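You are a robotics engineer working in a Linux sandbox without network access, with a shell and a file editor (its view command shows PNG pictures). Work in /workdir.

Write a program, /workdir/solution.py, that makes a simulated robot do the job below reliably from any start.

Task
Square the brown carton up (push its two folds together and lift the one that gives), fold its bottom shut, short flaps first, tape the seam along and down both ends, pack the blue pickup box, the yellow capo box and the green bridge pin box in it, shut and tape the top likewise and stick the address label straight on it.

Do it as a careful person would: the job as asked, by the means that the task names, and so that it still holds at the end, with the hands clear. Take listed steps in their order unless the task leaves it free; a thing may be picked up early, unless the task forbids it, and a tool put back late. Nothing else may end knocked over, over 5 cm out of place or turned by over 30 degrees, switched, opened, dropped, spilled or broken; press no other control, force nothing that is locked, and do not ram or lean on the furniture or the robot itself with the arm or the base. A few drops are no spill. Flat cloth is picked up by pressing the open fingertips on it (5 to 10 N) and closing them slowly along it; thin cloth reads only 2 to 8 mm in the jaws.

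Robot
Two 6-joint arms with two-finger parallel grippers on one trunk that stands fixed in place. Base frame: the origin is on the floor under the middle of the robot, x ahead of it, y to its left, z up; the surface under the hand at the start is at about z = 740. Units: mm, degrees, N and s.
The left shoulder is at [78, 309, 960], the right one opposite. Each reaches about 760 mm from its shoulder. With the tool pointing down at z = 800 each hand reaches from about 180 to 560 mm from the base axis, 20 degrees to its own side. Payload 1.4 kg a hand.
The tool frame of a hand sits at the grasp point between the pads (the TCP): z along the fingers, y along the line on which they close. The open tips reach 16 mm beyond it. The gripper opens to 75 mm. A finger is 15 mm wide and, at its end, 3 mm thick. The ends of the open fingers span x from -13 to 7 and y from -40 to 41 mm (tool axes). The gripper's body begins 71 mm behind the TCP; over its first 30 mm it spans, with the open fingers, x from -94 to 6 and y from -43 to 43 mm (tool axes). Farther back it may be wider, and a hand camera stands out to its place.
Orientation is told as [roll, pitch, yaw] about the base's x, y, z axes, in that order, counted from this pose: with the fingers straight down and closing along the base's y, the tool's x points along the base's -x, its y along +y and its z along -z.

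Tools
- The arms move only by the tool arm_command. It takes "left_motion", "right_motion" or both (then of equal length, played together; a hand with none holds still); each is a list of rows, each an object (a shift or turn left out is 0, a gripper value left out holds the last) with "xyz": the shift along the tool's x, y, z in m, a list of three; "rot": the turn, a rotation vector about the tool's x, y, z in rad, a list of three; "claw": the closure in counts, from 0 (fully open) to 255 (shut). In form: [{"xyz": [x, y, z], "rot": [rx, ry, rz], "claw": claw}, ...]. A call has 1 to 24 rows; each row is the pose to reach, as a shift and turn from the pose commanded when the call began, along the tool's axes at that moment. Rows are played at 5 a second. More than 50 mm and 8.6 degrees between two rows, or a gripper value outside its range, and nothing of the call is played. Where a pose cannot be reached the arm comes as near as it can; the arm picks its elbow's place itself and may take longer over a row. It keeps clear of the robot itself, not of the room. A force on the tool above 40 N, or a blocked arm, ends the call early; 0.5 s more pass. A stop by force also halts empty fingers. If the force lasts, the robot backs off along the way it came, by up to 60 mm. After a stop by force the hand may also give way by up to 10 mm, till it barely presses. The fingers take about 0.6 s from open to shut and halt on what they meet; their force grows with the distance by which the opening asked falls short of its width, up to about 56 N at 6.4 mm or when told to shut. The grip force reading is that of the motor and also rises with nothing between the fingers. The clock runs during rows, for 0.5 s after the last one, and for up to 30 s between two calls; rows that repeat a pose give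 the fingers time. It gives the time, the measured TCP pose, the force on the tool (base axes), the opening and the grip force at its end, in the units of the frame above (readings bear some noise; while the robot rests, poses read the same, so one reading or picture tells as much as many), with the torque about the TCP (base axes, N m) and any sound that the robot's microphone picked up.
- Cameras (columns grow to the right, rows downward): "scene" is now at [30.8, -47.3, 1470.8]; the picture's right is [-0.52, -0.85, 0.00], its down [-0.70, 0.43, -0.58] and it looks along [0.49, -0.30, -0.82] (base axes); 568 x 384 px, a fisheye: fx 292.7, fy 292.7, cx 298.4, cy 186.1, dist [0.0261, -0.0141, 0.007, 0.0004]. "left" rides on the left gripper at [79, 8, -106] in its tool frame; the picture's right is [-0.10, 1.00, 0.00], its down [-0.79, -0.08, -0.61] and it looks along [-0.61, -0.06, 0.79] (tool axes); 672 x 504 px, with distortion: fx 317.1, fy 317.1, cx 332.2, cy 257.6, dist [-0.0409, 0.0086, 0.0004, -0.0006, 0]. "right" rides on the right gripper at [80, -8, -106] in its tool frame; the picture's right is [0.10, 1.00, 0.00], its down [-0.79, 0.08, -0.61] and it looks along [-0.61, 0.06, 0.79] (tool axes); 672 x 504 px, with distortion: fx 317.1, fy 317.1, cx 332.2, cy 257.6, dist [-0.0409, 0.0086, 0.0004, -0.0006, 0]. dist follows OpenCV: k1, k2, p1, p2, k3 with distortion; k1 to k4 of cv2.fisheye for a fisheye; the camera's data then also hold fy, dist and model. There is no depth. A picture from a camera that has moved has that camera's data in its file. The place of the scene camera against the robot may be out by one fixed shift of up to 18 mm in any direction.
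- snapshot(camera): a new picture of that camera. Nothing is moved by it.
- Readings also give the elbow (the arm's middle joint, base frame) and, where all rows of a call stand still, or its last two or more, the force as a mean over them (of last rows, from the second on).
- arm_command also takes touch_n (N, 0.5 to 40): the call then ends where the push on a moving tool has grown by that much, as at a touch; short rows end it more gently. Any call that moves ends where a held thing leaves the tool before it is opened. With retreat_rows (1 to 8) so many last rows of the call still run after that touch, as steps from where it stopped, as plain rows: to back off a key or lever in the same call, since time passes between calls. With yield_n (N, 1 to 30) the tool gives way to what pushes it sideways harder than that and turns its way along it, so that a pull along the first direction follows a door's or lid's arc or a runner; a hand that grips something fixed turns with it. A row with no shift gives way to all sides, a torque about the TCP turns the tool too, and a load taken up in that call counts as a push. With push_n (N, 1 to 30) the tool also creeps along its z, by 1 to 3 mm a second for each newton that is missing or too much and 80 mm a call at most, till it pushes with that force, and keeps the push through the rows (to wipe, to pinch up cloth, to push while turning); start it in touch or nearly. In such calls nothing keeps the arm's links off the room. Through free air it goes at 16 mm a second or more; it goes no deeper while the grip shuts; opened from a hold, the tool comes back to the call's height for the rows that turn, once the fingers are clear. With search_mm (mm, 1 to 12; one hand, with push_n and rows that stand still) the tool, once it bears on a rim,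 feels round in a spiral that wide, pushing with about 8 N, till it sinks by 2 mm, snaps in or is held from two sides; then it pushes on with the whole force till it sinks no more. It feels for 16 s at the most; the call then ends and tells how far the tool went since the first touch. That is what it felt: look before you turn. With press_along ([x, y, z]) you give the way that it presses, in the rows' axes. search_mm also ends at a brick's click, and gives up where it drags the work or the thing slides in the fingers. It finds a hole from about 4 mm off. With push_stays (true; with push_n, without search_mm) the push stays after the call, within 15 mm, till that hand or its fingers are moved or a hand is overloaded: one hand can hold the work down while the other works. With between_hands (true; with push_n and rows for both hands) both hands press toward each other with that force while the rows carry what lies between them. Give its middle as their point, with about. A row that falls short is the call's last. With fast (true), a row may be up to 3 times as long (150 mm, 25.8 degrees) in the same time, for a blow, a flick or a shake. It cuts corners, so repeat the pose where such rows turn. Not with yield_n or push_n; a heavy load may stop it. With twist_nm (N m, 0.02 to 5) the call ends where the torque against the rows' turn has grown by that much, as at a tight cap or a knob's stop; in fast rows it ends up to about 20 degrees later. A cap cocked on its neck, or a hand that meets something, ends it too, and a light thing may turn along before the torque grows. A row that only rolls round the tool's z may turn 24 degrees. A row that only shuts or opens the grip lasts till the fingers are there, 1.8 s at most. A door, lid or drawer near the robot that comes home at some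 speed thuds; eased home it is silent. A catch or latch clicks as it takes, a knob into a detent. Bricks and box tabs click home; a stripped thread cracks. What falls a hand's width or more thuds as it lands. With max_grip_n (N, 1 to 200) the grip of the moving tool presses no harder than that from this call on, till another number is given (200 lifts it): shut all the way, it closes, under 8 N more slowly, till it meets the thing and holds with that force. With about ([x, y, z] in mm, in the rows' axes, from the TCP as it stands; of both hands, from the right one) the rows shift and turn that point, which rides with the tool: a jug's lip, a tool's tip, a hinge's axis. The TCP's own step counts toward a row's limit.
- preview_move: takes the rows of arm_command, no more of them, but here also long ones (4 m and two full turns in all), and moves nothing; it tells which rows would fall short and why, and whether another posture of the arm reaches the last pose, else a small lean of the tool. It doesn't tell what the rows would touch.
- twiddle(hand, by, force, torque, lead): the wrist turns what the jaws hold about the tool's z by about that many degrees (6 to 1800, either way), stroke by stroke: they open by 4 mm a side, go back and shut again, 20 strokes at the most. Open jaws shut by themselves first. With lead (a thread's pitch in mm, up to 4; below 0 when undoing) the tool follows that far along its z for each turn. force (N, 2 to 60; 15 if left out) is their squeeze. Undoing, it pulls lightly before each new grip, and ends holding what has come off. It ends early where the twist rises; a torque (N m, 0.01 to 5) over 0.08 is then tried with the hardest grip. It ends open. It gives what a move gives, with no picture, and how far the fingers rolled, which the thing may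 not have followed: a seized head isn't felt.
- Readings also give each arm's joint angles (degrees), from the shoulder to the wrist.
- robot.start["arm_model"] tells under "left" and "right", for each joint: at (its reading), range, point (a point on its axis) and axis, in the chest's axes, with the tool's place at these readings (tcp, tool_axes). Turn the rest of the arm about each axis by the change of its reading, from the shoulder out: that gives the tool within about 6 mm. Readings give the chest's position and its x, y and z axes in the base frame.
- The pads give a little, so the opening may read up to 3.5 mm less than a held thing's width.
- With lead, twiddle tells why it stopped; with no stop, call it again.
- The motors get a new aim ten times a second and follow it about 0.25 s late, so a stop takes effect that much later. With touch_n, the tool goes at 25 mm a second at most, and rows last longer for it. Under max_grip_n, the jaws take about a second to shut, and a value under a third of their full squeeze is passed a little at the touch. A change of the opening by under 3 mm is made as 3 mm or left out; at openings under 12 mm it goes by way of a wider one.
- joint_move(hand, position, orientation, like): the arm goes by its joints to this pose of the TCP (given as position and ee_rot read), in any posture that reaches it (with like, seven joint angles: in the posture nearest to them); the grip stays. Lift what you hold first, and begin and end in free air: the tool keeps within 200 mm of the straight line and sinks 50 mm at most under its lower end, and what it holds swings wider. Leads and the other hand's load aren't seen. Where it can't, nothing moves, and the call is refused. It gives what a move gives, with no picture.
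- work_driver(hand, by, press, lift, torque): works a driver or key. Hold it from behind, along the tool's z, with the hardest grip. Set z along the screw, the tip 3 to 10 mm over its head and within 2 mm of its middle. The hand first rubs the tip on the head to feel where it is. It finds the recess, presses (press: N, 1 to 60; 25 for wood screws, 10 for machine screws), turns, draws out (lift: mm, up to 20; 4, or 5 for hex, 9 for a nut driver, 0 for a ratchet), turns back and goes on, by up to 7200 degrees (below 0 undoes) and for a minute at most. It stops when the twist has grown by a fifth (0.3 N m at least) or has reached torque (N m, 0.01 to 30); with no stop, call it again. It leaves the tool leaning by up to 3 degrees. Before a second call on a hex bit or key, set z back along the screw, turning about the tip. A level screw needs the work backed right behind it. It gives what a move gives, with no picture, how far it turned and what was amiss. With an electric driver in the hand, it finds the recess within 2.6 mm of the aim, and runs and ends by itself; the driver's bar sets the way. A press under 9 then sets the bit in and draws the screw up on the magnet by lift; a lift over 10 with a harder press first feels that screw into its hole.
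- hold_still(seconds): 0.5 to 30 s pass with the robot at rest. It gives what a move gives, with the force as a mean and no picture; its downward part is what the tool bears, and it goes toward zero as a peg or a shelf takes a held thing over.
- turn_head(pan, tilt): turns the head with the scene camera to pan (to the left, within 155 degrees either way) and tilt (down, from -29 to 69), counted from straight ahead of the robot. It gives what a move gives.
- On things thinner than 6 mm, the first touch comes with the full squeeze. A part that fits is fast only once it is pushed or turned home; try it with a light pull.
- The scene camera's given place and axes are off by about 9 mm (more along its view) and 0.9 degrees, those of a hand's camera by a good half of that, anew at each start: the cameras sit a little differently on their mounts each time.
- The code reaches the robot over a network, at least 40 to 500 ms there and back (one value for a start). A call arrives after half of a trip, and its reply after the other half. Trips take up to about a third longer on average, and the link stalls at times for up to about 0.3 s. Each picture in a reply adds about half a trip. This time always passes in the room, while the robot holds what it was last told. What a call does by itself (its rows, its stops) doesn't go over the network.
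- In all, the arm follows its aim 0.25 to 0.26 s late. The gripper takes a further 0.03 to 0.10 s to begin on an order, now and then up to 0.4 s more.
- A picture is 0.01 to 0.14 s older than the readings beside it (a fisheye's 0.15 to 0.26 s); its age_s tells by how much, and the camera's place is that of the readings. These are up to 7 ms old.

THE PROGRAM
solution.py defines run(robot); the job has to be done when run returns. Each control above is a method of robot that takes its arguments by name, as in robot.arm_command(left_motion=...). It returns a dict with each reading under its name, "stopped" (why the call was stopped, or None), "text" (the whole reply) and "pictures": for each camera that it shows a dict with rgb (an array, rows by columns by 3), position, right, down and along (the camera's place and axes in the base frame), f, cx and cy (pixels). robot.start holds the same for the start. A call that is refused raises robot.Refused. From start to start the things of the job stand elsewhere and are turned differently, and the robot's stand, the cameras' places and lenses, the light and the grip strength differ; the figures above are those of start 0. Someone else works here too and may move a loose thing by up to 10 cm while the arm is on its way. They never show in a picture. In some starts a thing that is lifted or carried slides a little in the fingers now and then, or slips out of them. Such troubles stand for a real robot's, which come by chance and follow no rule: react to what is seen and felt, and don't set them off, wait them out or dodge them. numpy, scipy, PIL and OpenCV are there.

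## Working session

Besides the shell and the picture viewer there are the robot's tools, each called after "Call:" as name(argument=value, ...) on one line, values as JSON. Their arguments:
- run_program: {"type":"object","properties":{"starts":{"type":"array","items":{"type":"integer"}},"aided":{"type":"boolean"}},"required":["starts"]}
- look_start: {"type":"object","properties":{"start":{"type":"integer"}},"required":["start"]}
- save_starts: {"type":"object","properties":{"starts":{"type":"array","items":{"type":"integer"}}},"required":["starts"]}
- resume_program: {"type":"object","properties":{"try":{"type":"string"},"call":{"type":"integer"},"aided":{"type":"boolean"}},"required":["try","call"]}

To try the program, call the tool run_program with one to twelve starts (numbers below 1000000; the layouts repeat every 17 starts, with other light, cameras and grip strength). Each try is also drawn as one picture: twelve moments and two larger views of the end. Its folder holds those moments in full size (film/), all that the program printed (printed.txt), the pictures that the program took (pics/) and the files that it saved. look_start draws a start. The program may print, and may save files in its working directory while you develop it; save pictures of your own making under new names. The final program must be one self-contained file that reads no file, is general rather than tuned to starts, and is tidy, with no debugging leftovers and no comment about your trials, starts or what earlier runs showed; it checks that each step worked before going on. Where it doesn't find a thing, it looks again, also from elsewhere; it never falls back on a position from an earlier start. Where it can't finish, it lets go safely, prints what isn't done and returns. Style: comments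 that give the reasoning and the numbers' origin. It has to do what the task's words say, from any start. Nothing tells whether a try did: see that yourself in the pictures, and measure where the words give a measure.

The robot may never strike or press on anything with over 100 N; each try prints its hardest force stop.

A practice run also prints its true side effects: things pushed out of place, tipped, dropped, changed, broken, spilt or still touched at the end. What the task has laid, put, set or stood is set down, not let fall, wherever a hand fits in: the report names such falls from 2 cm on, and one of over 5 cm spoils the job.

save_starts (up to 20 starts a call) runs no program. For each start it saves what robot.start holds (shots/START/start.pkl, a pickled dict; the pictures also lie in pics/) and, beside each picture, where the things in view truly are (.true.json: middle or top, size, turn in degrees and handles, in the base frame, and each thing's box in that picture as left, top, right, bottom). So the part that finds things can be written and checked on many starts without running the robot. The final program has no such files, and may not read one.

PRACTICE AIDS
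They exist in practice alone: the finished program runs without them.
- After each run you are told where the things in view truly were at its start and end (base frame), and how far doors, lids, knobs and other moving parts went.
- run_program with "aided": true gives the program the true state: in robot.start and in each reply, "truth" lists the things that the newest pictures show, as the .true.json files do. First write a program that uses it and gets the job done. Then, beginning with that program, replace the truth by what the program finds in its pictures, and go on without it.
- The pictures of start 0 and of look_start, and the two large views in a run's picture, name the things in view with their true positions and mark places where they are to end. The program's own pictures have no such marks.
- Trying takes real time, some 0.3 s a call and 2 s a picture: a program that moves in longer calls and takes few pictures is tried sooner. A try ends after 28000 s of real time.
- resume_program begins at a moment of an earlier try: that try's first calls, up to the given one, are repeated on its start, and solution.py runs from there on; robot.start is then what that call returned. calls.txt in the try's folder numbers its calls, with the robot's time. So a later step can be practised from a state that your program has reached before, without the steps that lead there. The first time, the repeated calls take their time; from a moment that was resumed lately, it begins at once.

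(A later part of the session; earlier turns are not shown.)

Call:
run_program(starts=[0,1,6,9,10,13], aided=true)

```text
start 0: the program ran to its end; ended at 533 s after 335 calls; force stops 0; side effects: none; picture: runs/103_start0/film.png
truly, at the start (base frame, mm): brown carton middle [316.0, -141.0, 742.0], turned -73.0 degrees; blue pickup box middle [301.0, 97.0, 758.0], turned 33.0 degrees; brown carton inside top [274.0, -154.0, 818.0], turned -73.0 degrees; yellow capo box middle [437.0, 114.0, 754.0], turned 108.0 degrees; green bridge pin box middle [465.0, 1.0, 753.0], turned -165.0 degrees; address label middle [571.0, 99.0, 815.0], turned -75.0 degrees; knurled brass nut middle [256.0, 350.0, 756.0], turned -90.0 degrees; chrome dome knob middle [310.0, 360.0, 749.0], turned -90.0 degrees; brown carton left wall middle [306.0, -107.0, 748.0], turned to 2.0 degrees (shut 90.0, open 0.0); brown carton left bottom flap middle [225.0, -132.0, 748.0], turned to 0.0 degrees (shut 90.0, open 0.0); brown carton front bottom flap middle [232.0, -167.0, 742.0], turned to 0.0 degrees (shut 90.0, open 0.0); new potentiometer middle [363.0, 367.0, 758.0], turned -90.0 degrees; knurled brass nut middle [256.0, 300.0, 756.0], turned -90.0 degrees; chrome dome knob middle [310.0, 300.0, 749.0], turned -90.0 degrees; brown carton back wall middle [361.0, -284.0, 751.0], turned to 178.0 degrees (shut 90.0, open 0.0); brown carton left top flap middle [387.0, -82.0, 748.0], turned to 0.0 degrees (shut 90.0, open 0.0)
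truly, at the end (base frame, mm): brown carton middle [347.0, -143.0, 742.0], turned -112.0 degrees; blue pickup box middle [301.0, 97.0, 758.0], turned 33.0 degrees; brown carton inside top [306.0, -126.0, 818.0], turned -112.0 degrees; yellow capo box middle [437.0, 114.0, 754.0], turned 108.0 degrees; green bridge pin box middle [472.0, 1.0, 753.0], turned -158.0 degrees; address label middle [571.0, 99.0, 815.0], turned -75.0 degrees; brown carton back wall middle [291.0, -282.0, 751.0], turned to 178.0 degrees (shut 90.0, open 0.0); brown carton back top flap middle [373.0, -316.0, 751.0], turned to 0.5 degrees (shut 90.0, open 0.0); brown carton back bottom flap middle [208.0, -248.0, 751.0], turned to 0.2 degrees (shut 90.0, open 0.0); red tape gun middle [464.0, -305.0, 769.0], turned -97.0 degrees; knurled brass nut middle [256.0, 250.0, 756.0], turned -90.0 degrees; chrome dome knob middle [310.0, 240.0, 749.0], turned -90.0 degrees; new potentiometer middle [363.0, 231.0, 758.0], turned -90.0 degrees; knurled brass nut middle [256.0, 300.0, 756.0], turned -90.0 degrees; cream coil cover middle [422.0, 230.0, 749.0], turned -90.0 degrees; chrome dome knob middle [310.0, 300.0, 749.0], turned -90.0 degrees
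truly, parts that move: brown carton left wall turns from 90 (shut) to 0 (open) degrees: 2 at the start, 2 to 2 on the way, 2 at the end; brown carton left bottom flap turns from 90 (shut) to 0 (open) degrees: 0 at the start, 0 to 0.3 on the way, 0.3 at the end; brown carton front bottom flap turns from 90 (shut) to 0 (open) degrees: 0 at the start, 0 to 0.1 on the way, 0.1 at the end; brown carton back wall turns from 90 (shut) to 0 (open) degrees: 178 at the start, 178 to 178 on the way, 178 at the end; brown carton left top flap turns from 90 (shut) to 0 (open) degrees: 0 at the start, -0.2 to 0.4 on the way, 0.4 at the end; brown carton back bottom flap turns from 90 (shut) to 0 (open) degrees: 0 at the start, 0 to 0.2 on the way, 0.2 at the end; brown carton front top flap turns from 90 (shut) to 0 (open) degrees: 0 at the start, 0 to 0.5 on the way, -0 at the end; brown carton back top flap turns from 90 (shut) to 0 (open) degrees: 0 at the start, 0 to 0.7 on the way, 0.5 at the end

start 1: the program ran to its end; ended at 501 s after 268 calls; force stops 0; side effects: none; picture: runs/103_start1/film.png
truly, at the start (base frame, mm): blue pickup box middle [223.0, 50.0, 758.0], turned -92.0 degrees; brown carton inside top [325.0, -210.0, 818.0], turned -93.0 degrees; yellow capo box middle [308.0, 50.0, 754.0], turned -89.0 degrees; green bridge pin box middle [411.0, 80.0, 753.0], turned -6.0 degrees; address label middle [528.0, 50.0, 815.0], turned -90.0 degrees; new potentiometer middle [313.0, 367.0, 758.0], turned -90.0 degrees; chrome dome knob middle [260.0, 360.0, 749.0], turned -90.0 degrees; knurled brass nut middle [206.0, 350.0, 756.0], turned -90.0 degrees; bare single coil middle [372.0, 345.0, 749.0], turned -90.0 degrees; new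 potentiometer middle [313.0, 299.0, 758.0], turned -90.0 degrees; chrome dome knob middle [260.0, 300.0, 749.0], turned -90.0 degrees; knurled brass nut middle [206.0, 300.0, 756.0], turned -90.0 degrees; brown carton front bottom flap middle [281.0, -207.0, 742.0], turned to 0.0 degrees (shut 90.0, open 0.0); brown carton left bottom flap middle [287.0, -172.0, 748.0], turned to 0.0 degrees (shut 90.0, open 0.0); brown carton left wall middle [372.0, -177.0, 748.0], turned to 2.0 degrees (shut 90.0, open 0.0); nut rail middle [206.0, 300.0, 747.0], turned -90.0 degrees
truly, at the end (base frame, mm): blue pickup box middle [223.0, 50.0, 758.0], turned -92.0 degrees; brown carton inside top [324.0, -201.0, 818.0], turned -98.0 degrees; yellow capo box middle [308.0, 50.0, 754.0], turned -89.0 degrees; green bridge pin box middle [411.0, 80.0, 753.0], turned -6.0 degrees; address label middle [528.0, 50.0, 815.0], turned -90.0 degrees; brown carton back bottom flap middle [258.0, -343.0, 751.0], turned to 0.4 degrees (shut 90.0, open 0.0); brown carton back wall middle [346.0, -356.0, 751.0], turned to 178.0 degrees (shut 90.0, open 0.0); brown carton back top flap middle [434.0, -369.0, 751.0], turned to 0.5 degrees (shut 90.0, open 0.0); red tape gun middle [534.0, -385.0, 814.0], turned -122.0 degrees; brown carton front bottom flap middle [280.0, -194.0, 742.0], turned to 0.0 degrees (shut 90.0, open 0.0); new potentiometer middle [313.0, 231.0, 758.0], turned -90.0 degrees; chrome dome knob middle [260.0, 240.0, 749.0], turned -90.0 degrees; cream coil cover middle [372.0, 230.0, 749.0], turned -90.0 degrees; knurled brass nut middle [206.0, 250.0, 756.0], turned -90.0 degrees; brown carton left bottom flap middle [289.0, -160.0, 748.0], turned to 0.2 degrees (shut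 90.0, open 0.0); brown carton left wall middle [373.0, -173.0, 748.0], turned to 2.0 degrees (shut 90.0, open 0.0)
truly, parts that move: brown carton front bottom flap turns from 90 (shut) to 0 (open) degrees: 0 at the start, -0.1 to 0.1 on the way, 0 at the end; brown carton left bottom flap turns from 90 (shut) to 0 (open) degrees: 0 at the start, 0 to 0.3 on the way, 0.2 at the end; brown carton left wall turns from 90 (shut) to 0 (open) degrees: 2 at the start, 2 to 2 on the way, 2 at the end; brown carton back bottom flap turns from 90 (shut) to 0 (open) degrees: 0 at the start, 0 to 0.5 on the way, 0.4 at the end; brown carton back wall turns from 90 (shut) to 0 (open) degrees: 178 at the start, 178 to 178 on the way, 178 at the end; brown carton left top flap turns from 90 (shut) to 0 (open) degrees: 0 at the start, 0 to 0.3 on the way, 0.2 at the end; brown carton front top flap turns from 90 (shut) to 0 (open) degrees: 0 at the start, 0 to 0.4 on the way, 0.4 at the end; brown carton back top flap turns from 90 (shut) to 0 (open) degrees: 0 at the start, 0 to 0.5 on the way, 0.5 at the end

start 6: the program ran to its end; ended at 364 s after 206 calls; force stops 0; side effects: none; picture: runs/103_start6/film.png
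truly, at the start (base frame, mm): brown carton middle [501.0, -102.0, 742.0], turned -91.0 degrees; blue pickup box middle [381.0, 182.0, 758.0], turned 156.0 degrees; brown carton inside top [457.0, -102.0, 818.0], turned -91.0 degrees; yellow capo box middle [551.0, 184.0, 754.0], turned -86.0 degrees; green bridge pin box middle [416.0, 75.0, 753.0], turned -168.0 degrees; address label middle [628.0, 100.0, 815.0], turned -90.0 degrees; brown carton front bottom flap middle [412.0, -101.0, 742.0], turned to 0.0 degrees (shut 90.0, open 0.0); brown carton left bottom flap middle [417.0, -66.0, 748.0], turned to 0.0 degrees (shut 90.0, open 0.0); brown carton back bottom flap middle [410.0, -251.0, 751.0], turned to 0.0 degrees (shut 90.0, open 0.0); knurled brass nut middle [306.0, 400.0, 756.0], turned -90.0 degrees; knurled brass nut middle [306.0, 350.0, 756.0], turned -90.0 degrees; chrome dome knob middle [360.0, 410.0, 749.0], turned -90.0 degrees; brown carton left wall middle [502.0, -67.0, 748.0], turned to 2.0 degrees (shut 90.0, open 0.0); nut rail middle [306.0, 350.0, 747.0], turned -90.0 degrees; chrome dome knob middle [360.0, 350.0, 749.0], turned -90.0 degrees; knurled brass nut middle [306.0, 300.0, 756.0], turned -90.0 degrees
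truly, at the end (base frame, mm): brown carton middle [501.0, -102.0, 742.0], turned -91.0 degrees; blue pickup box middle [381.0, 182.0, 758.0], turned 156.0 degrees; brown carton inside top [457.0, -102.0, 818.0], turned -91.0 degrees; yellow capo box middle [551.0, 184.0, 754.0], turned -86.0 degrees; green bridge pin box middle [416.0, 75.0, 753.0], turned -168.0 degrees; address label middle [628.0, 100.0, 815.0], turned -90.0 degrees; brown carton back bottom flap middle [410.0, -251.0, 751.0], turned to 0.0 degrees (shut 90.0, open 0.0); knurled brass nut middle [306.0, 300.0, 756.0], turned -90.0 degrees; chrome dome knob middle [360.0, 290.0, 749.0], turned -90.0 degrees; brown carton back wall middle [499.0, -252.0, 751.0], turned to 178.0 degrees (shut 90.0, open 0.0); new potentiometer middle [413.0, 281.0, 758.0], turned -90.0 degrees; knurled brass nut middle [306.0, 350.0, 756.0], turned -90.0 degrees; nut rail middle [306.0, 350.0, 747.0], turned -90.0 degrees; chrome dome knob middle [360.0, 350.0, 749.0], turned -90.0 degrees; cream coil cover middle [472.0, 280.0, 749.0], turned -90.0 degrees; brown carton left bottom flap middle [417.0, -66.0, 748.0], turned to 0.0 degrees (shut 90.0, open 0.0)
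truly, parts that move: brown carton front bottom flap turns from 90 (shut) to 0 (open) degrees: 0 at the start, 0 to 0 on the way, 0 at the end; brown carton left bottom flap turns from 90 (shut) to 0 (open) degrees: 0 at the start, 0 to 0 on the way, 0 at the end; brown carton back bottom flap turns from 90 (shut) to 0 (open) degrees: 0 at the start, 0 to 0 on the way, 0 at the end; brown carton left wall turns from 90 (shut) to 0 (open) degrees: 2 at the start, 2 to 2 on the way, 2 at the end; brown carton left top flap turns from 90 (shut) to 0 (open) degrees: 0 at the start, 0 to 0 on the way, 0 at the end; brown carton front top flap turns from 90 (shut) to 0 (open) degrees: 0 at the start, 0 to 0 on the way, 0 at the end; brown carton back wall turns from 90 (shut) to 0 (open) degrees: 178 at the start, 178 to 178 on the way, 178 at the end; brown carton right bottom flap turns from 90 (shut) to 0 (open) degrees: -0 at the start, -0 to -0 on the way, -0 at the end

start 9: the program ran to its end; ended at 548 s after 299 calls; force stops 1, the hardest at 40 N; side effects: none; picture: runs/103_start9/film.png
truly, at the start (base frame, mm): brown carton middle [299.0, -197.0, 742.0], turned -92.0 degrees; blue pickup box middle [211.0, -10.0, 758.0], turned 137.0 degrees; brown carton inside top [254.0, -196.0, 818.0], turned -92.0 degrees; yellow capo box middle [297.0, 115.0, 754.0], turned -56.0 degrees; green bridge pin box middle [393.0, 60.0, 753.0], turned -94.0 degrees; address label middle [541.0, 80.0, 815.0], turned -86.0 degrees; brown carton back wall middle [294.0, -347.0, 751.0], turned to 178.0 degrees (shut 90.0, open 0.0); brown carton left wall middle [300.0, -162.0, 748.0], turned to 2.0 degrees (shut 90.0, open 0.0); brown carton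 back bottom flap middle [206.0, -344.0, 751.0], turned to 0.0 degrees (shut 90.0, open 0.0); brown carton front bottom flap middle [210.0, -194.0, 742.0], turned to 0.0 degrees (shut 90.0, open 0.0); brown carton back top flap middle [383.0, -349.0, 751.0], turned to 0.0 degrees (shut 90.0, open 0.0); brown carton front top flap middle [388.0, -199.0, 742.0], turned to 0.0 degrees (shut 90.0, open 0.0); brown carton left bottom flap middle [215.0, -159.0, 748.0], turned to 0.0 degrees (shut 90.0, open 0.0); brown carton left top flap middle [385.0, -164.0, 748.0], turned to 0.0 degrees (shut 90.0, open 0.0); new potentiometer middle [313.0, 231.0, 758.0], turned -90.0 degrees; cream coil cover middle [372.0, 230.0, 749.0], turned -90.0 degrees
truly, at the end (base frame, mm): blue pickup box middle [211.0, -10.0, 758.0], turned 137.0 degrees; brown carton inside top [254.0, -195.0, 818.0], turned -92.0 degrees; yellow capo box middle [297.0, 115.0, 754.0], turned -56.0 degrees; green bridge pin box middle [393.0, 60.0, 753.0], turned -94.0 degrees; address label middle [541.0, 80.0, 815.0], turned -86.0 degrees; brown carton back wall middle [294.0, -346.0, 751.0], turned to 178.0 degrees (shut 90.0, open 0.0); brown carton back bottom flap middle [205.0, -343.0, 751.0], turned to 0.1 degrees (shut 90.0, open 0.0); brown carton back top flap middle [383.0, -348.0, 751.0], turned to 0.6 degrees (shut 90.0, open 0.0); new potentiometer middle [313.0, 231.0, 758.0], turned -90.0 degrees; chrome dome knob middle [260.0, 240.0, 749.0], turned -90.0 degrees; cream coil cover middle [372.0, 230.0, 749.0], turned -90.0 degrees; brown carton front bottom flap middle [209.0, -193.0, 742.0], turned to 0.2 degrees (shut 90.0, open 0.0); knurled brass nut middle [206.0, 250.0, 756.0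], turned -90.0 degrees; brown carton left wall middle [299.0, -161.0, 748.0], turned to 2.0 degrees (shut 90.0, open 0.0); brown carton front top flap middle [387.0, -198.0, 742.0], turned to 0.0 degrees (shut 90.0, open 0.0); brown carton left bottom flap middle [214.0, -158.0, 748.0], turned to 0.1 degrees (shut 90.0, open 0.0)
truly, parts that move: brown carton back wall turns from 90 (shut) to 0 (open) degrees: 178 at the start, 178 to 178 on the way, 178 at the end; brown carton left wall turns from 90 (shut) to 0 (open) degrees: 2 at the start, 2 to 2 on the way, 2 at the end; brown carton back bottom flap turns from 90 (shut) to 0 (open) degrees: 0 at the start, 0 to 0.1 on the way, 0.1 at the end; brown carton front bottom flap turns from 90 (shut) to 0 (open) degrees: 0 at the start, 0 to 0.2 on the way, 0.2 at the end; brown carton back top flap turns from 90 (shut) to 0 (open) degrees: 0 at the start, 0 to 0.6 on the way, 0.6 at the end; brown carton front top flap turns from 90 (shut) to 0 (open) degrees: 0 at the start, 0 to 0 on the way, 0 at the end; brown carton left bottom flap turns from 90 (shut) to 0 (open) degrees: 0 at the start, 0 to 0.1 on the way, 0.1 at the end; brown carton left top flap turns from 90 (shut) to 0 (open) degrees: 0 at the start, 0 to 0 on the way, 0 at the end

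start 10: the program ran to its end; ended at 578 s after 265 calls; force stops 0; side effects: none; picture: runs/103_start10/film.png
truly, at the start (base frame, mm): brown carton middle [533.0, -158.0, 742.0], turned -113.0 degrees; blue pickup box middle [406.0, 75.0, 758.0], turned -62.0 degrees; brown carton inside top [492.0, -140.0, 818.0], turned -113.0 degrees; yellow capo box middle [536.0, 53.0, 754.0], turned 124.0 degrees; green bridge pin box middle [639.0, 43.0, 753.0], turned 71.0 degrees; address label middle [728.0, 29.0, 815.0], turned -95.0 degrees; brown carton back bottom flap middle [393.0, -261.0, 751.0], turned to 0.0 degrees (shut 90.0, open 0.0); knurled brass nut middle [406.0, 300.0, 756.0], turned -90.0 degrees; brown carton back wall middle [475.0, -296.0, 751.0], turned to 178.0 degrees (shut 90.0, open 0.0); brown carton front bottom flap middle [451.0, -123.0, 742.0], turned to 0.0 degrees (shut 90.0, open 0.0); chrome dome knob middle [460.0, 310.0, 749.0], turned -90.0 degrees; knurled brass nut middle [406.0, 250.0, 756.0], turned -90.0 degrees; brown carton left bottom flap middle [469.0, -92.0, 748.0], turned to 0.0 degrees (shut 90.0, open 0.0); nut rail middle [406.0, 250.0, 747.0], turned -90.0 degrees; new potentiometer middle [513.0, 317.0, 758.0], turned -90.0 degrees; chrome dome knob middle [460.0, 250.0, 749.0], turned -90.0 degrees
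truly, at the end (base frame, mm): blue pickup box middle [406.0, 75.0, 758.0], turned -62.0 degrees; brown carton inside top [513.0, -107.0, 819.0], turned -130.0 degrees; yellow capo box middle [538.0, 55.0, 754.0], turned 127.0 degrees; green bridge pin box middle [639.0, 43.0, 753.0], turned 71.0 degrees; address label middle [728.0, 29.0, 815.0], turned -95.0 degrees; brown carton back bottom flap middle [383.0, -194.0, 751.0], turned to -0.1 degrees (shut 90.0, open 0.0); knurled brass nut middle [406.0, 200.0, 756.0], turned -90.0 degrees; brown carton back wall middle [452.0, -251.0, 751.0], turned to 178.0 degrees (shut 90.0, open 0.0); knurled brass nut middle [406.0, 250.0, 756.0], turned -90.0 degrees; nut rail middle [406.0, 250.0, 747.0], turned -90.0 degrees; chrome dome knob middle [460.0, 190.0, 749.0], turned -90.0 degrees; brown carton back top flap middle [520.0, -307.0, 751.0], turned to 0.5 degrees (shut 90.0, open 0.0); knurled brass nut middle [406.0, 300.0, 756.0], turned -90.0 degrees; chrome dome knob middle [460.0, 250.0, 749.0], turned -90.0 degrees; new potentiometer middle [513.0, 181.0, 758.0], turned -90.0 degrees; red tape gun middle [601.0, -420.0, 767.0], turned -145.0 degrees
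truly, parts that move: brown carton back bottom flap turns from 90 (shut) to 0 (open) degrees: 0 at the start, -0.1 to 0.1 on the way, -0.1 at the end; brown carton back wall turns from 90 (shut) to 0 (open) degrees: 178 at the start, 178 to 178 on the way, 178 at the end; brown carton front bottom flap turns from 90 (shut) to 0 (open) degrees: 0 at the start, 0 to 0.1 on the way, 0 at the end; brown carton left bottom flap turns from 90 (shut) to 0 (open) degrees: 0 at the start, 0 to 0.4 on the way, 0.4 at the end; brown carton left wall turns from 90 (shut) to 0 (open) degrees: 2 at the start, 2 to 2 on the way, 2 at the end; brown carton right bottom flap turns from 90 (shut) to 0 (open) degrees: -0 at the start, -0 to 0.4 on the way, 0.4 at the end; brown carton back top flap turns from 90 (shut) to 0 (open) degrees: 0 at the start, 0 to 0.7 on the way, 0.5 at the end; brown carton right wall turns from 90 (shut) to 0 (open) degrees: 2 at the start, 2 to 2 on the way, 2 at the end

start 13: the program ran to its end; ended at 389 s after 201 calls; force stops 0; side effects: none; picture: runs/103_start13/film.png
truly, at the start (base frame, mm): brown carton middle [409.0, -154.0, 742.0], turned -91.0 degrees; blue pickup box middle [358.0, 119.0, 758.0], turned 36.0 degrees; brown carton inside top [365.0, -153.0, 818.0], turned -91.0 degrees; yellow capo box middle [583.0, -3.0, 754.0], turned -87.0 degrees; green bridge pin box middle [501.0, 22.0, 753.0], turned -139.0 degrees; address label middle [693.0, 100.0, 815.0], turned -56.0 degrees; brown carton front bottom flap middle [320.0, -152.0, 742.0], turned to 0.0 degrees (shut 90.0, open 0.0); brown carton back bottom flap middle [317.0, -302.0, 751.0], turned to 0.0 degrees (shut 90.0, open 0.0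); brown carton left bottom flap middle [325.0, -117.0, 748.0], turned to 0.0 degrees (shut 90.0, open 0.0); brown carton back wall middle [406.0, -304.0, 751.0], turned to 178.0 degrees (shut 90.0, open 0.0); brown carton left wall middle [410.0, -119.0, 748.0], turned to 2.0 degrees (shut 90.0, open 0.0); knurled brass nut middle [356.0, 400.0, 756.0], turned -90.0 degrees; knurled brass nut middle [356.0, 350.0, 756.0], turned -90.0 degrees; nut rail middle [356.0, 350.0, 747.0], turned -90.0 degrees; chrome dome knob middle [410.0, 410.0, 749.0], turned -90.0 degrees; knurled brass nut middle [356.0, 300.0, 756.0], turned -90.0 degrees
truly, at the end (base frame, mm): brown carton middle [409.0, -154.0, 742.0], turned -91.0 degrees; blue pickup box middle [358.0, 119.0, 758.0], turned 36.0 degrees; brown carton inside top [365.0, -153.0, 818.0], turned -91.0 degrees; yellow capo box middle [583.0, -3.0, 754.0], turned -87.0 degrees; green bridge pin box middle [501.0, 22.0, 753.0], turned -139.0 degrees; address label middle [693.0, 100.0, 815.0], turned -56.0 degrees; brown carton back bottom flap middle [317.0, -302.0, 751.0], turned to 0.0 degrees (shut 90.0, open 0.0); brown carton back wall middle [406.0, -304.0, 751.0], turned to 178.0 degrees (shut 90.0, open 0.0); brown carton back top flap middle [495.0, -306.0, 751.0], turned to 0.0 degrees (shut 90.0, open 0.0); brown carton front bottom flap middle [320.0, -152.0, 742.0], turned to 0.0 degrees (shut 90.0, open 0.0); knurled brass nut middle [356.0, 300.0, 756.0], turned -90.0 degrees; red tape gun middle [491.0, -548.0, 780.0], turned 69.0 degrees; brown carton left bottom flap middle [325.0, -117.0, 748.0], turned to 0.0 degrees (shut 90.0, open 0.0); chrome dome knob middle [410.0, 290.0, 749.0], turned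 -90.0 degrees; knurled brass nut middle [356.0, 350.0, 756.0], turned -90.0 degrees; brown carton left wall middle [410.0, -119.0, 748.0], turned to 2.0 degrees (shut 90.0, open 0.0)
truly, parts that move: brown carton front bottom flap turns from 90 (shut) to 0 (open) degrees: 0 at the start, 0 to 0 on the way, 0 at the end; brown carton back bottom flap turns from 90 (shut) to 0 (open) degrees: 0 at the start, 0 to 0 on the way, 0 at the end; brown carton left bottom flap turns from 90 (shut) to 0 (open) degrees: 0 at the start, 0 to 0 on the way, 0 at the end; brown carton back wall turns from 90 (shut) to 0 (open) degrees: 178 at the start, 178 to 178 on the way, 178 at the end; brown carton left wall turns from 90 (shut) to 0 (open) degrees: 2 at the start, 2 to 2 on the way, 2 at the end; brown carton left top flap turns from 90 (shut) to 0 (open) degrees: 0 at the start, 0 to 0 on the way, 0 at the end; brown carton front top flap turns from 90 (shut) to 0 (open) degrees: 0 at the start, 0 to 0 on the way, 0 at the end; brown carton back top flap turns from 90 (shut) to 0 (open) degrees: 0 at the start, 0 to 0 on the way, 0 at the end
```

```bash
cd /workdir; ls runs | tail -8; for s in 0 1 6 9 10 13; do echo "# $s"; grep -E "^(DROP|END|stop)|TROUBLE|STOP|^GUN" runs/103_start$s/log.txt | cut -c1-220 | head -20; done; cat tmp/x_drop.py
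```

```text
102_start8
102_start9
103_start0
103_start1
103_start10
103_start13
103_start6
103_start9
# 0
GUN [486 -572 769] yaw -5.0 tilt 0 age 22 | mine [485 -575 770] -4
GUN [430 -585 769] yaw 26.0 tilt 0 age 4 | mine [429 -587 771] 27
DROP 0.26 1 [352 -531 855] x [ 0.1  1.  -0. ] z [-0.  0.  1.]
GUN [358 -581 769] yaw 57.0 tilt 0 age 0 | mine [360 -587 770] 57
GUN [424 -583 769] yaw 26.0 tilt 0 age 4 | mine [426 -586 771] 27
DROP 0.48 -1 [360 -496 909] x [-0.5  0.7 -0.4] z [-0.3  0.3  0.9]
GUN [372 -529 772] yaw 100.0 tilt 8 age 0 | mine [372 -532 775] 100
GUN [300 -601 769] yaw 162.0 tilt 0 age 0 | mine [305 -606 770] 163
DROP 0.68 1 [463 -429 907] x [-0.5 -0.1 -0.8] z [-0.8 -0.3  0.5]
GUN [467 -304 775] yaw -101.0 tilt 11 age 0 | mine [471 -303 774] -103
213 TROUBLE the right arm cannot reach
GUN [469 -308 769] yaw -99.0 tilt 0 age 0 | mine [470 -304 771] -98
241 TROUBLE the right arm cannot reach
GUN [467 -307 769] yaw -98.0 tilt 0 age 0 | mine [467 -305 771] -98
267 TROUBLE the right arm cannot reach
GUN [465 -309 769] yaw -98.0 tilt 0 age 0 | mine [465 -306 771] -97
296 TROUBLE the right arm cannot reach
GUN [465 -309 769] yaw -98.0 tilt 0 age 0 | mine [464 -306 771] -97
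320 TROUBLE the right arm cannot reach
END
# 1
GUN [351 -552 769] yaw 2.0 tilt 0 age 0 | mine [349 -551 772] 3
GUN [352 -612 769] yaw 9.0 tilt 0 age 4 | mine [350 -612 771] 11
DROP 0.26 1 [299 -556 852] x [ 0.3  0.9 -0. ] z [0. 0. 1.]
GUN [291 -582 776] yaw 60.0 tilt 7 age 0 | mine [289 -591 780] 57
GUN [204 -580 769] yaw 3.0 tilt 0 age 0 | mine [204 -582 772] 3
DROP 0.48 -1 [355 -494 869] x [-0.5  0.8 -0.1] z [-0.1  0.1  1. ]
GUN [367 -512 773] yaw 142.0 tilt 5 age 0 | mine [372 -518 773] 142
GUN [285 -559 771] yaw 142.0 tilt 6 age 0 | mine [288 -566 771] 142
GUN [319 -611 769] yaw 175.0 tilt 0 age 4 | mine [324 -613 771] 176
DROP 0.68 1 [465 -431 907] x [-0.5 -0.2 -0.8] z [-0.8 -0.4  0.5]
GUN [422 -430 778] yaw -107.0 tilt 2 age 0 | mine [423 -430 779] -107
GUN [454 -518 773] yaw -108.0 tilt 4 age 4 | mine [461 -522 771] -109
DROP 0.86 -1 [527 -450 971] x [-0.2 -0.1 -1. ] z [-0.8 -0.5  0.2]
GUN [528 -382 814] yaw -122.0 tilt 90 age 0 | mine [456 -517 773] -107
END
# 6
GUN [450 -510 769] yaw 2.0 tilt 0 age 0 | mine [450 -512 771] 3
GUN [368 -543 769] yaw 13.0 tilt 0 age 0 | mine [367 -546 772] 13
DROP 0.32 1 [314 -497 853] x [-0.  1. -0.] z [-0.  0.  1.]
GUN [304 -530 769] yaw 76.0 tilt 0 age 0 | mine [306 -534 773] 76
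GUN [308 -499 769] yaw 9.0 tilt 0 age 0 | mine [308 -500 773] 9
DROP 0.55 -1 [374 -490 892] x [-0.7  0.7 -0.3] z [-0.2  0.2  1. ]
GUN [379 -513 769] yaw 130.0 tilt 0 age 0 | mine [382 -516 774] 130
GUN [362 -557 769] yaw 166.0 tilt 0 age 0 | mine [367 -562 771] 166
DROP 0.76 1 [481 -419 916] x [-0.4 -0.1 -0.9] z [-0.8 -0.4  0.4]
GUN [647 -468 789] yaw -180.0 tilt 90 age 4 | mine [366 -558 773] 166
END
# 9
GUN [388 -572 769] yaw 5.0 tilt 0 age 7 | mine [386 -573 771] 6
GUN [420 -578 769] yaw 20.0 tilt 0 age 4 | mine [418 -580 772] 21
DROP 0.29 -1 [400 -555 902] x [ 0.2  0.9 -0.4] z [0.  0.4 0.9]
GUN [424 -619 769] yaw 62.0 tilt 0 age 1 | mine [424 -622 772] 62
102 STOP stopped in row 3 (right hand): the force on the tool passed its limit at 40 N (the readings are from after the
102 TROUBLE stopped in row 3 (right hand): the force on the tool passed its limit at 40 N (the readings are from after the stop); the commanded pose is now the measured one
GUN [424 -619 769] yaw 62.0 tilt 0 age 4 | mine [426 -622 771] 63
132 TROUBLE the right hand has no proper hold of the gun
GUN [420 -619 769] yaw 64.0 tilt 0 age 4 | mine [424 -624 771] 66
161 TROUBLE the right hand has no proper hold of the gun
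GUN [411 -619 769] yaw 69.0 tilt 0 age 4 | mine [415 -623 771] 70
GUN [444 -586 769] yaw 38.0 tilt 0 age 4 | mine [446 -589 771] 39
DROP 0.52 1 [408 -534 906] x [-0.4  0.6 -0.7] z [-0.4  0.6  0.7]
GUN [464 -600 769] yaw 106.0 tilt 0 age 1 | mine [467 -603 772] 107
GUN [481 -577 769] yaw 26.0 tilt 0 age 4 | mine [480 -578 772] 27
DROP 0.72 -1 [340 -561 969] x [-0.4  0.2 -0.9] z [-0.8  0.4  0.4]
GUN [333 -660 767] yaw 108.0 tilt 176 age 4 | mine [481 -580 774] 26
END
# 10
GUN [530 -578 769] yaw 16.0 tilt 0 age 22 | mine [530 -580 769] 16
GUN [510 -584 769] yaw 28.0 tilt 0 age 4 | mine [510 -586 769] 28
DROP 0.26 1 [470 -520 880] x [ 0.1  0.9 -0.3] z [0.  0.3 0.9]
GUN [468 -568 769] yaw 62.0 tilt 0 age 0 | mine [468 -572 774] 62
GUN [503 -582 769] yaw 28.0 tilt 0 age 4 | mine [506 -585 769] 28
DROP 0.48 -1 [431 -469 911] x [-0.5  0.7 -0.4] z [-0.3  0.3  0.9]
GUN [432 -500 773] yaw 109.0 tilt 10 age 0 | mine [430 -505 779] 109
GUN [526 -582 769] yaw 31.0 tilt 0 age 4 | mine [529 -586 769] 32
DROP 0.68 1 [464 -430 916] x [-0.4  0.2 -0.9] z [-0.9  0.2  0.5]
GUN [609 -412 773] yaw 141.0 tilt 5 age 1 | mine [614 -413 778] 142
GUN [511 -502 769] yaw -128.0 tilt 0 age 0 | mine [514 -502 769] -128
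DROP 0.86 -1 [583 -393 974] x [-0.2 -0.  -1. ] z [-0.8 -0.5  0.1]
GUN [598 -427 767] yaw -145.0 tilt 176 age 0 | mine [512 -500 775] -128
END
# 13
GUN [478 -532 769] yaw 8.0 tilt 0 age 0 | mine [477 -534 770] 9
GUN [538 -517 769] yaw 33.0 tilt 0 age 4 | mine [537 -517 770] 34
DROP 0.26 1 [470 -521 877] x [ 0.1  0.9 -0.3] z [0.  0.3 0.9]
GUN [485 -549 780] yaw 69.0 tilt 11 age 0 | mine [483 -550 785] 69
98 TROUBLE the right arm cannot reach
GUN [485 -549 780] yaw 69.0 tilt 11 age 0 | mine [486 -548 784] 70
120 TROUBLE the right arm cannot reach
GUN [485 -549 780] yaw 69.0 tilt 11 age 0 | mine [486 -547 784] 70
142 TROUBLE the right arm cannot reach
GUN [485 -549 780] yaw 69.0 tilt 11 age 0 | mine [486 -548 784] 70
164 TROUBLE the right arm cannot reach
GUN [485 -549 780] yaw 69.0 tilt 11 age 0 | mine [485 -547 785] 70
186 TROUBLE the right arm cannot reach
END
def run(robot):
    try:
        job = dev_job(robot); body, R = job.body, job.right
        def attempt(f):
            try: f(); return True
            except (Trouble, body.robot.Refused) as t:
                DEV.note(DEV.n, 'TROUBLE', t); job.let_go(); return False
        def true_gun():
            t = DEV.truth['red tape gun']; return f"{I(DEV.at(t['centre']))} yaw {t['yaw']} tilt {t['tilt']} age {DEV.n - t['n']} | mine {I(job.gun.p + job.gun.R @ [-141.5, 50.3, 1])} {yaw_of(job.gun.R):.0f}"
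        def park():
            job.tries.clear()
            for k in range(5):
                job.watch(thoroughly=k == 0 and parked)
                DEV.note('GUN', true_gun())
                name, due, step = next(job.parking('x'))
                if not due: return True
                job.tries[name] += 1; shaken = not attempt(step)
                if shaken: job.watch(True)
        job.watch(); parked = False
        g = 'green bridge pin box'
        if False:
            attempt(lambda: job.draw_nearer(g)); job.watch(); DEV.note('HOOKED', I(job.boxes[g].p), yaw_of(job.boxes[g].R), job.boxes[g].half)
        park(); parked = True
        seed = int(job.gun_home.p[0] * 10) % 4
        for k, t in enumerate(np.array([0.25, 0.48, 0.68, 0.86]) + 0.035 * seed - 0.03):
            end = (-1, 1)[(k + seed) % 2]
            c = job.carton.folded(90).placed(400, -200, -80, BOTTOM_UP if end < 0 else UPRIGHT).bent({(s, end): (50 if s in ('front', 'back') else 90) for s in Carton.SIDES})
            if end > 0: c = c.bent({(s, -1): 90 for s in Carton.SIDES}).placed(400, -200, -80)
            c = job.spot_for_tape(c)
            if not attempt(job.take_gun): continue
            rows = route(job.shape(R), Obstacles(job.things() + job.neighbours() + c.blocks() + job.carton.blocks()), R.goal, rolling(c, job.held, -FOOT, -5, 0, 50), job.ways_up(rolling(c, job.held, -FOOT, -5, 0, 50)))
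            n = min(int(t * len(rows)), len(rows) - 3); G = rows[n + 1].R @ job.held.R
            DEV.note('DROP', round(t, 2), end, I(rows[n + 1].p + rows[n + 1].R @ R.weight_at), 'x', G[:, 0].round(1), 'z', G[:, 2].round(1))
            try:
                body.play({R: rows[:n]}); body.play({R: rows[n:n + 3]}, {R: 75})
            except Trouble as e: DEV.note('stop', e)
            R.load, R.weight, job.held = None, 0.0, None
            job.let_go()
            if not park() or DEV.truth['red tape gun']['tilt'] > 25: break
        DEV.note('END')
    except Exception: DEV.note('END crash', traceback.format_exc())
```

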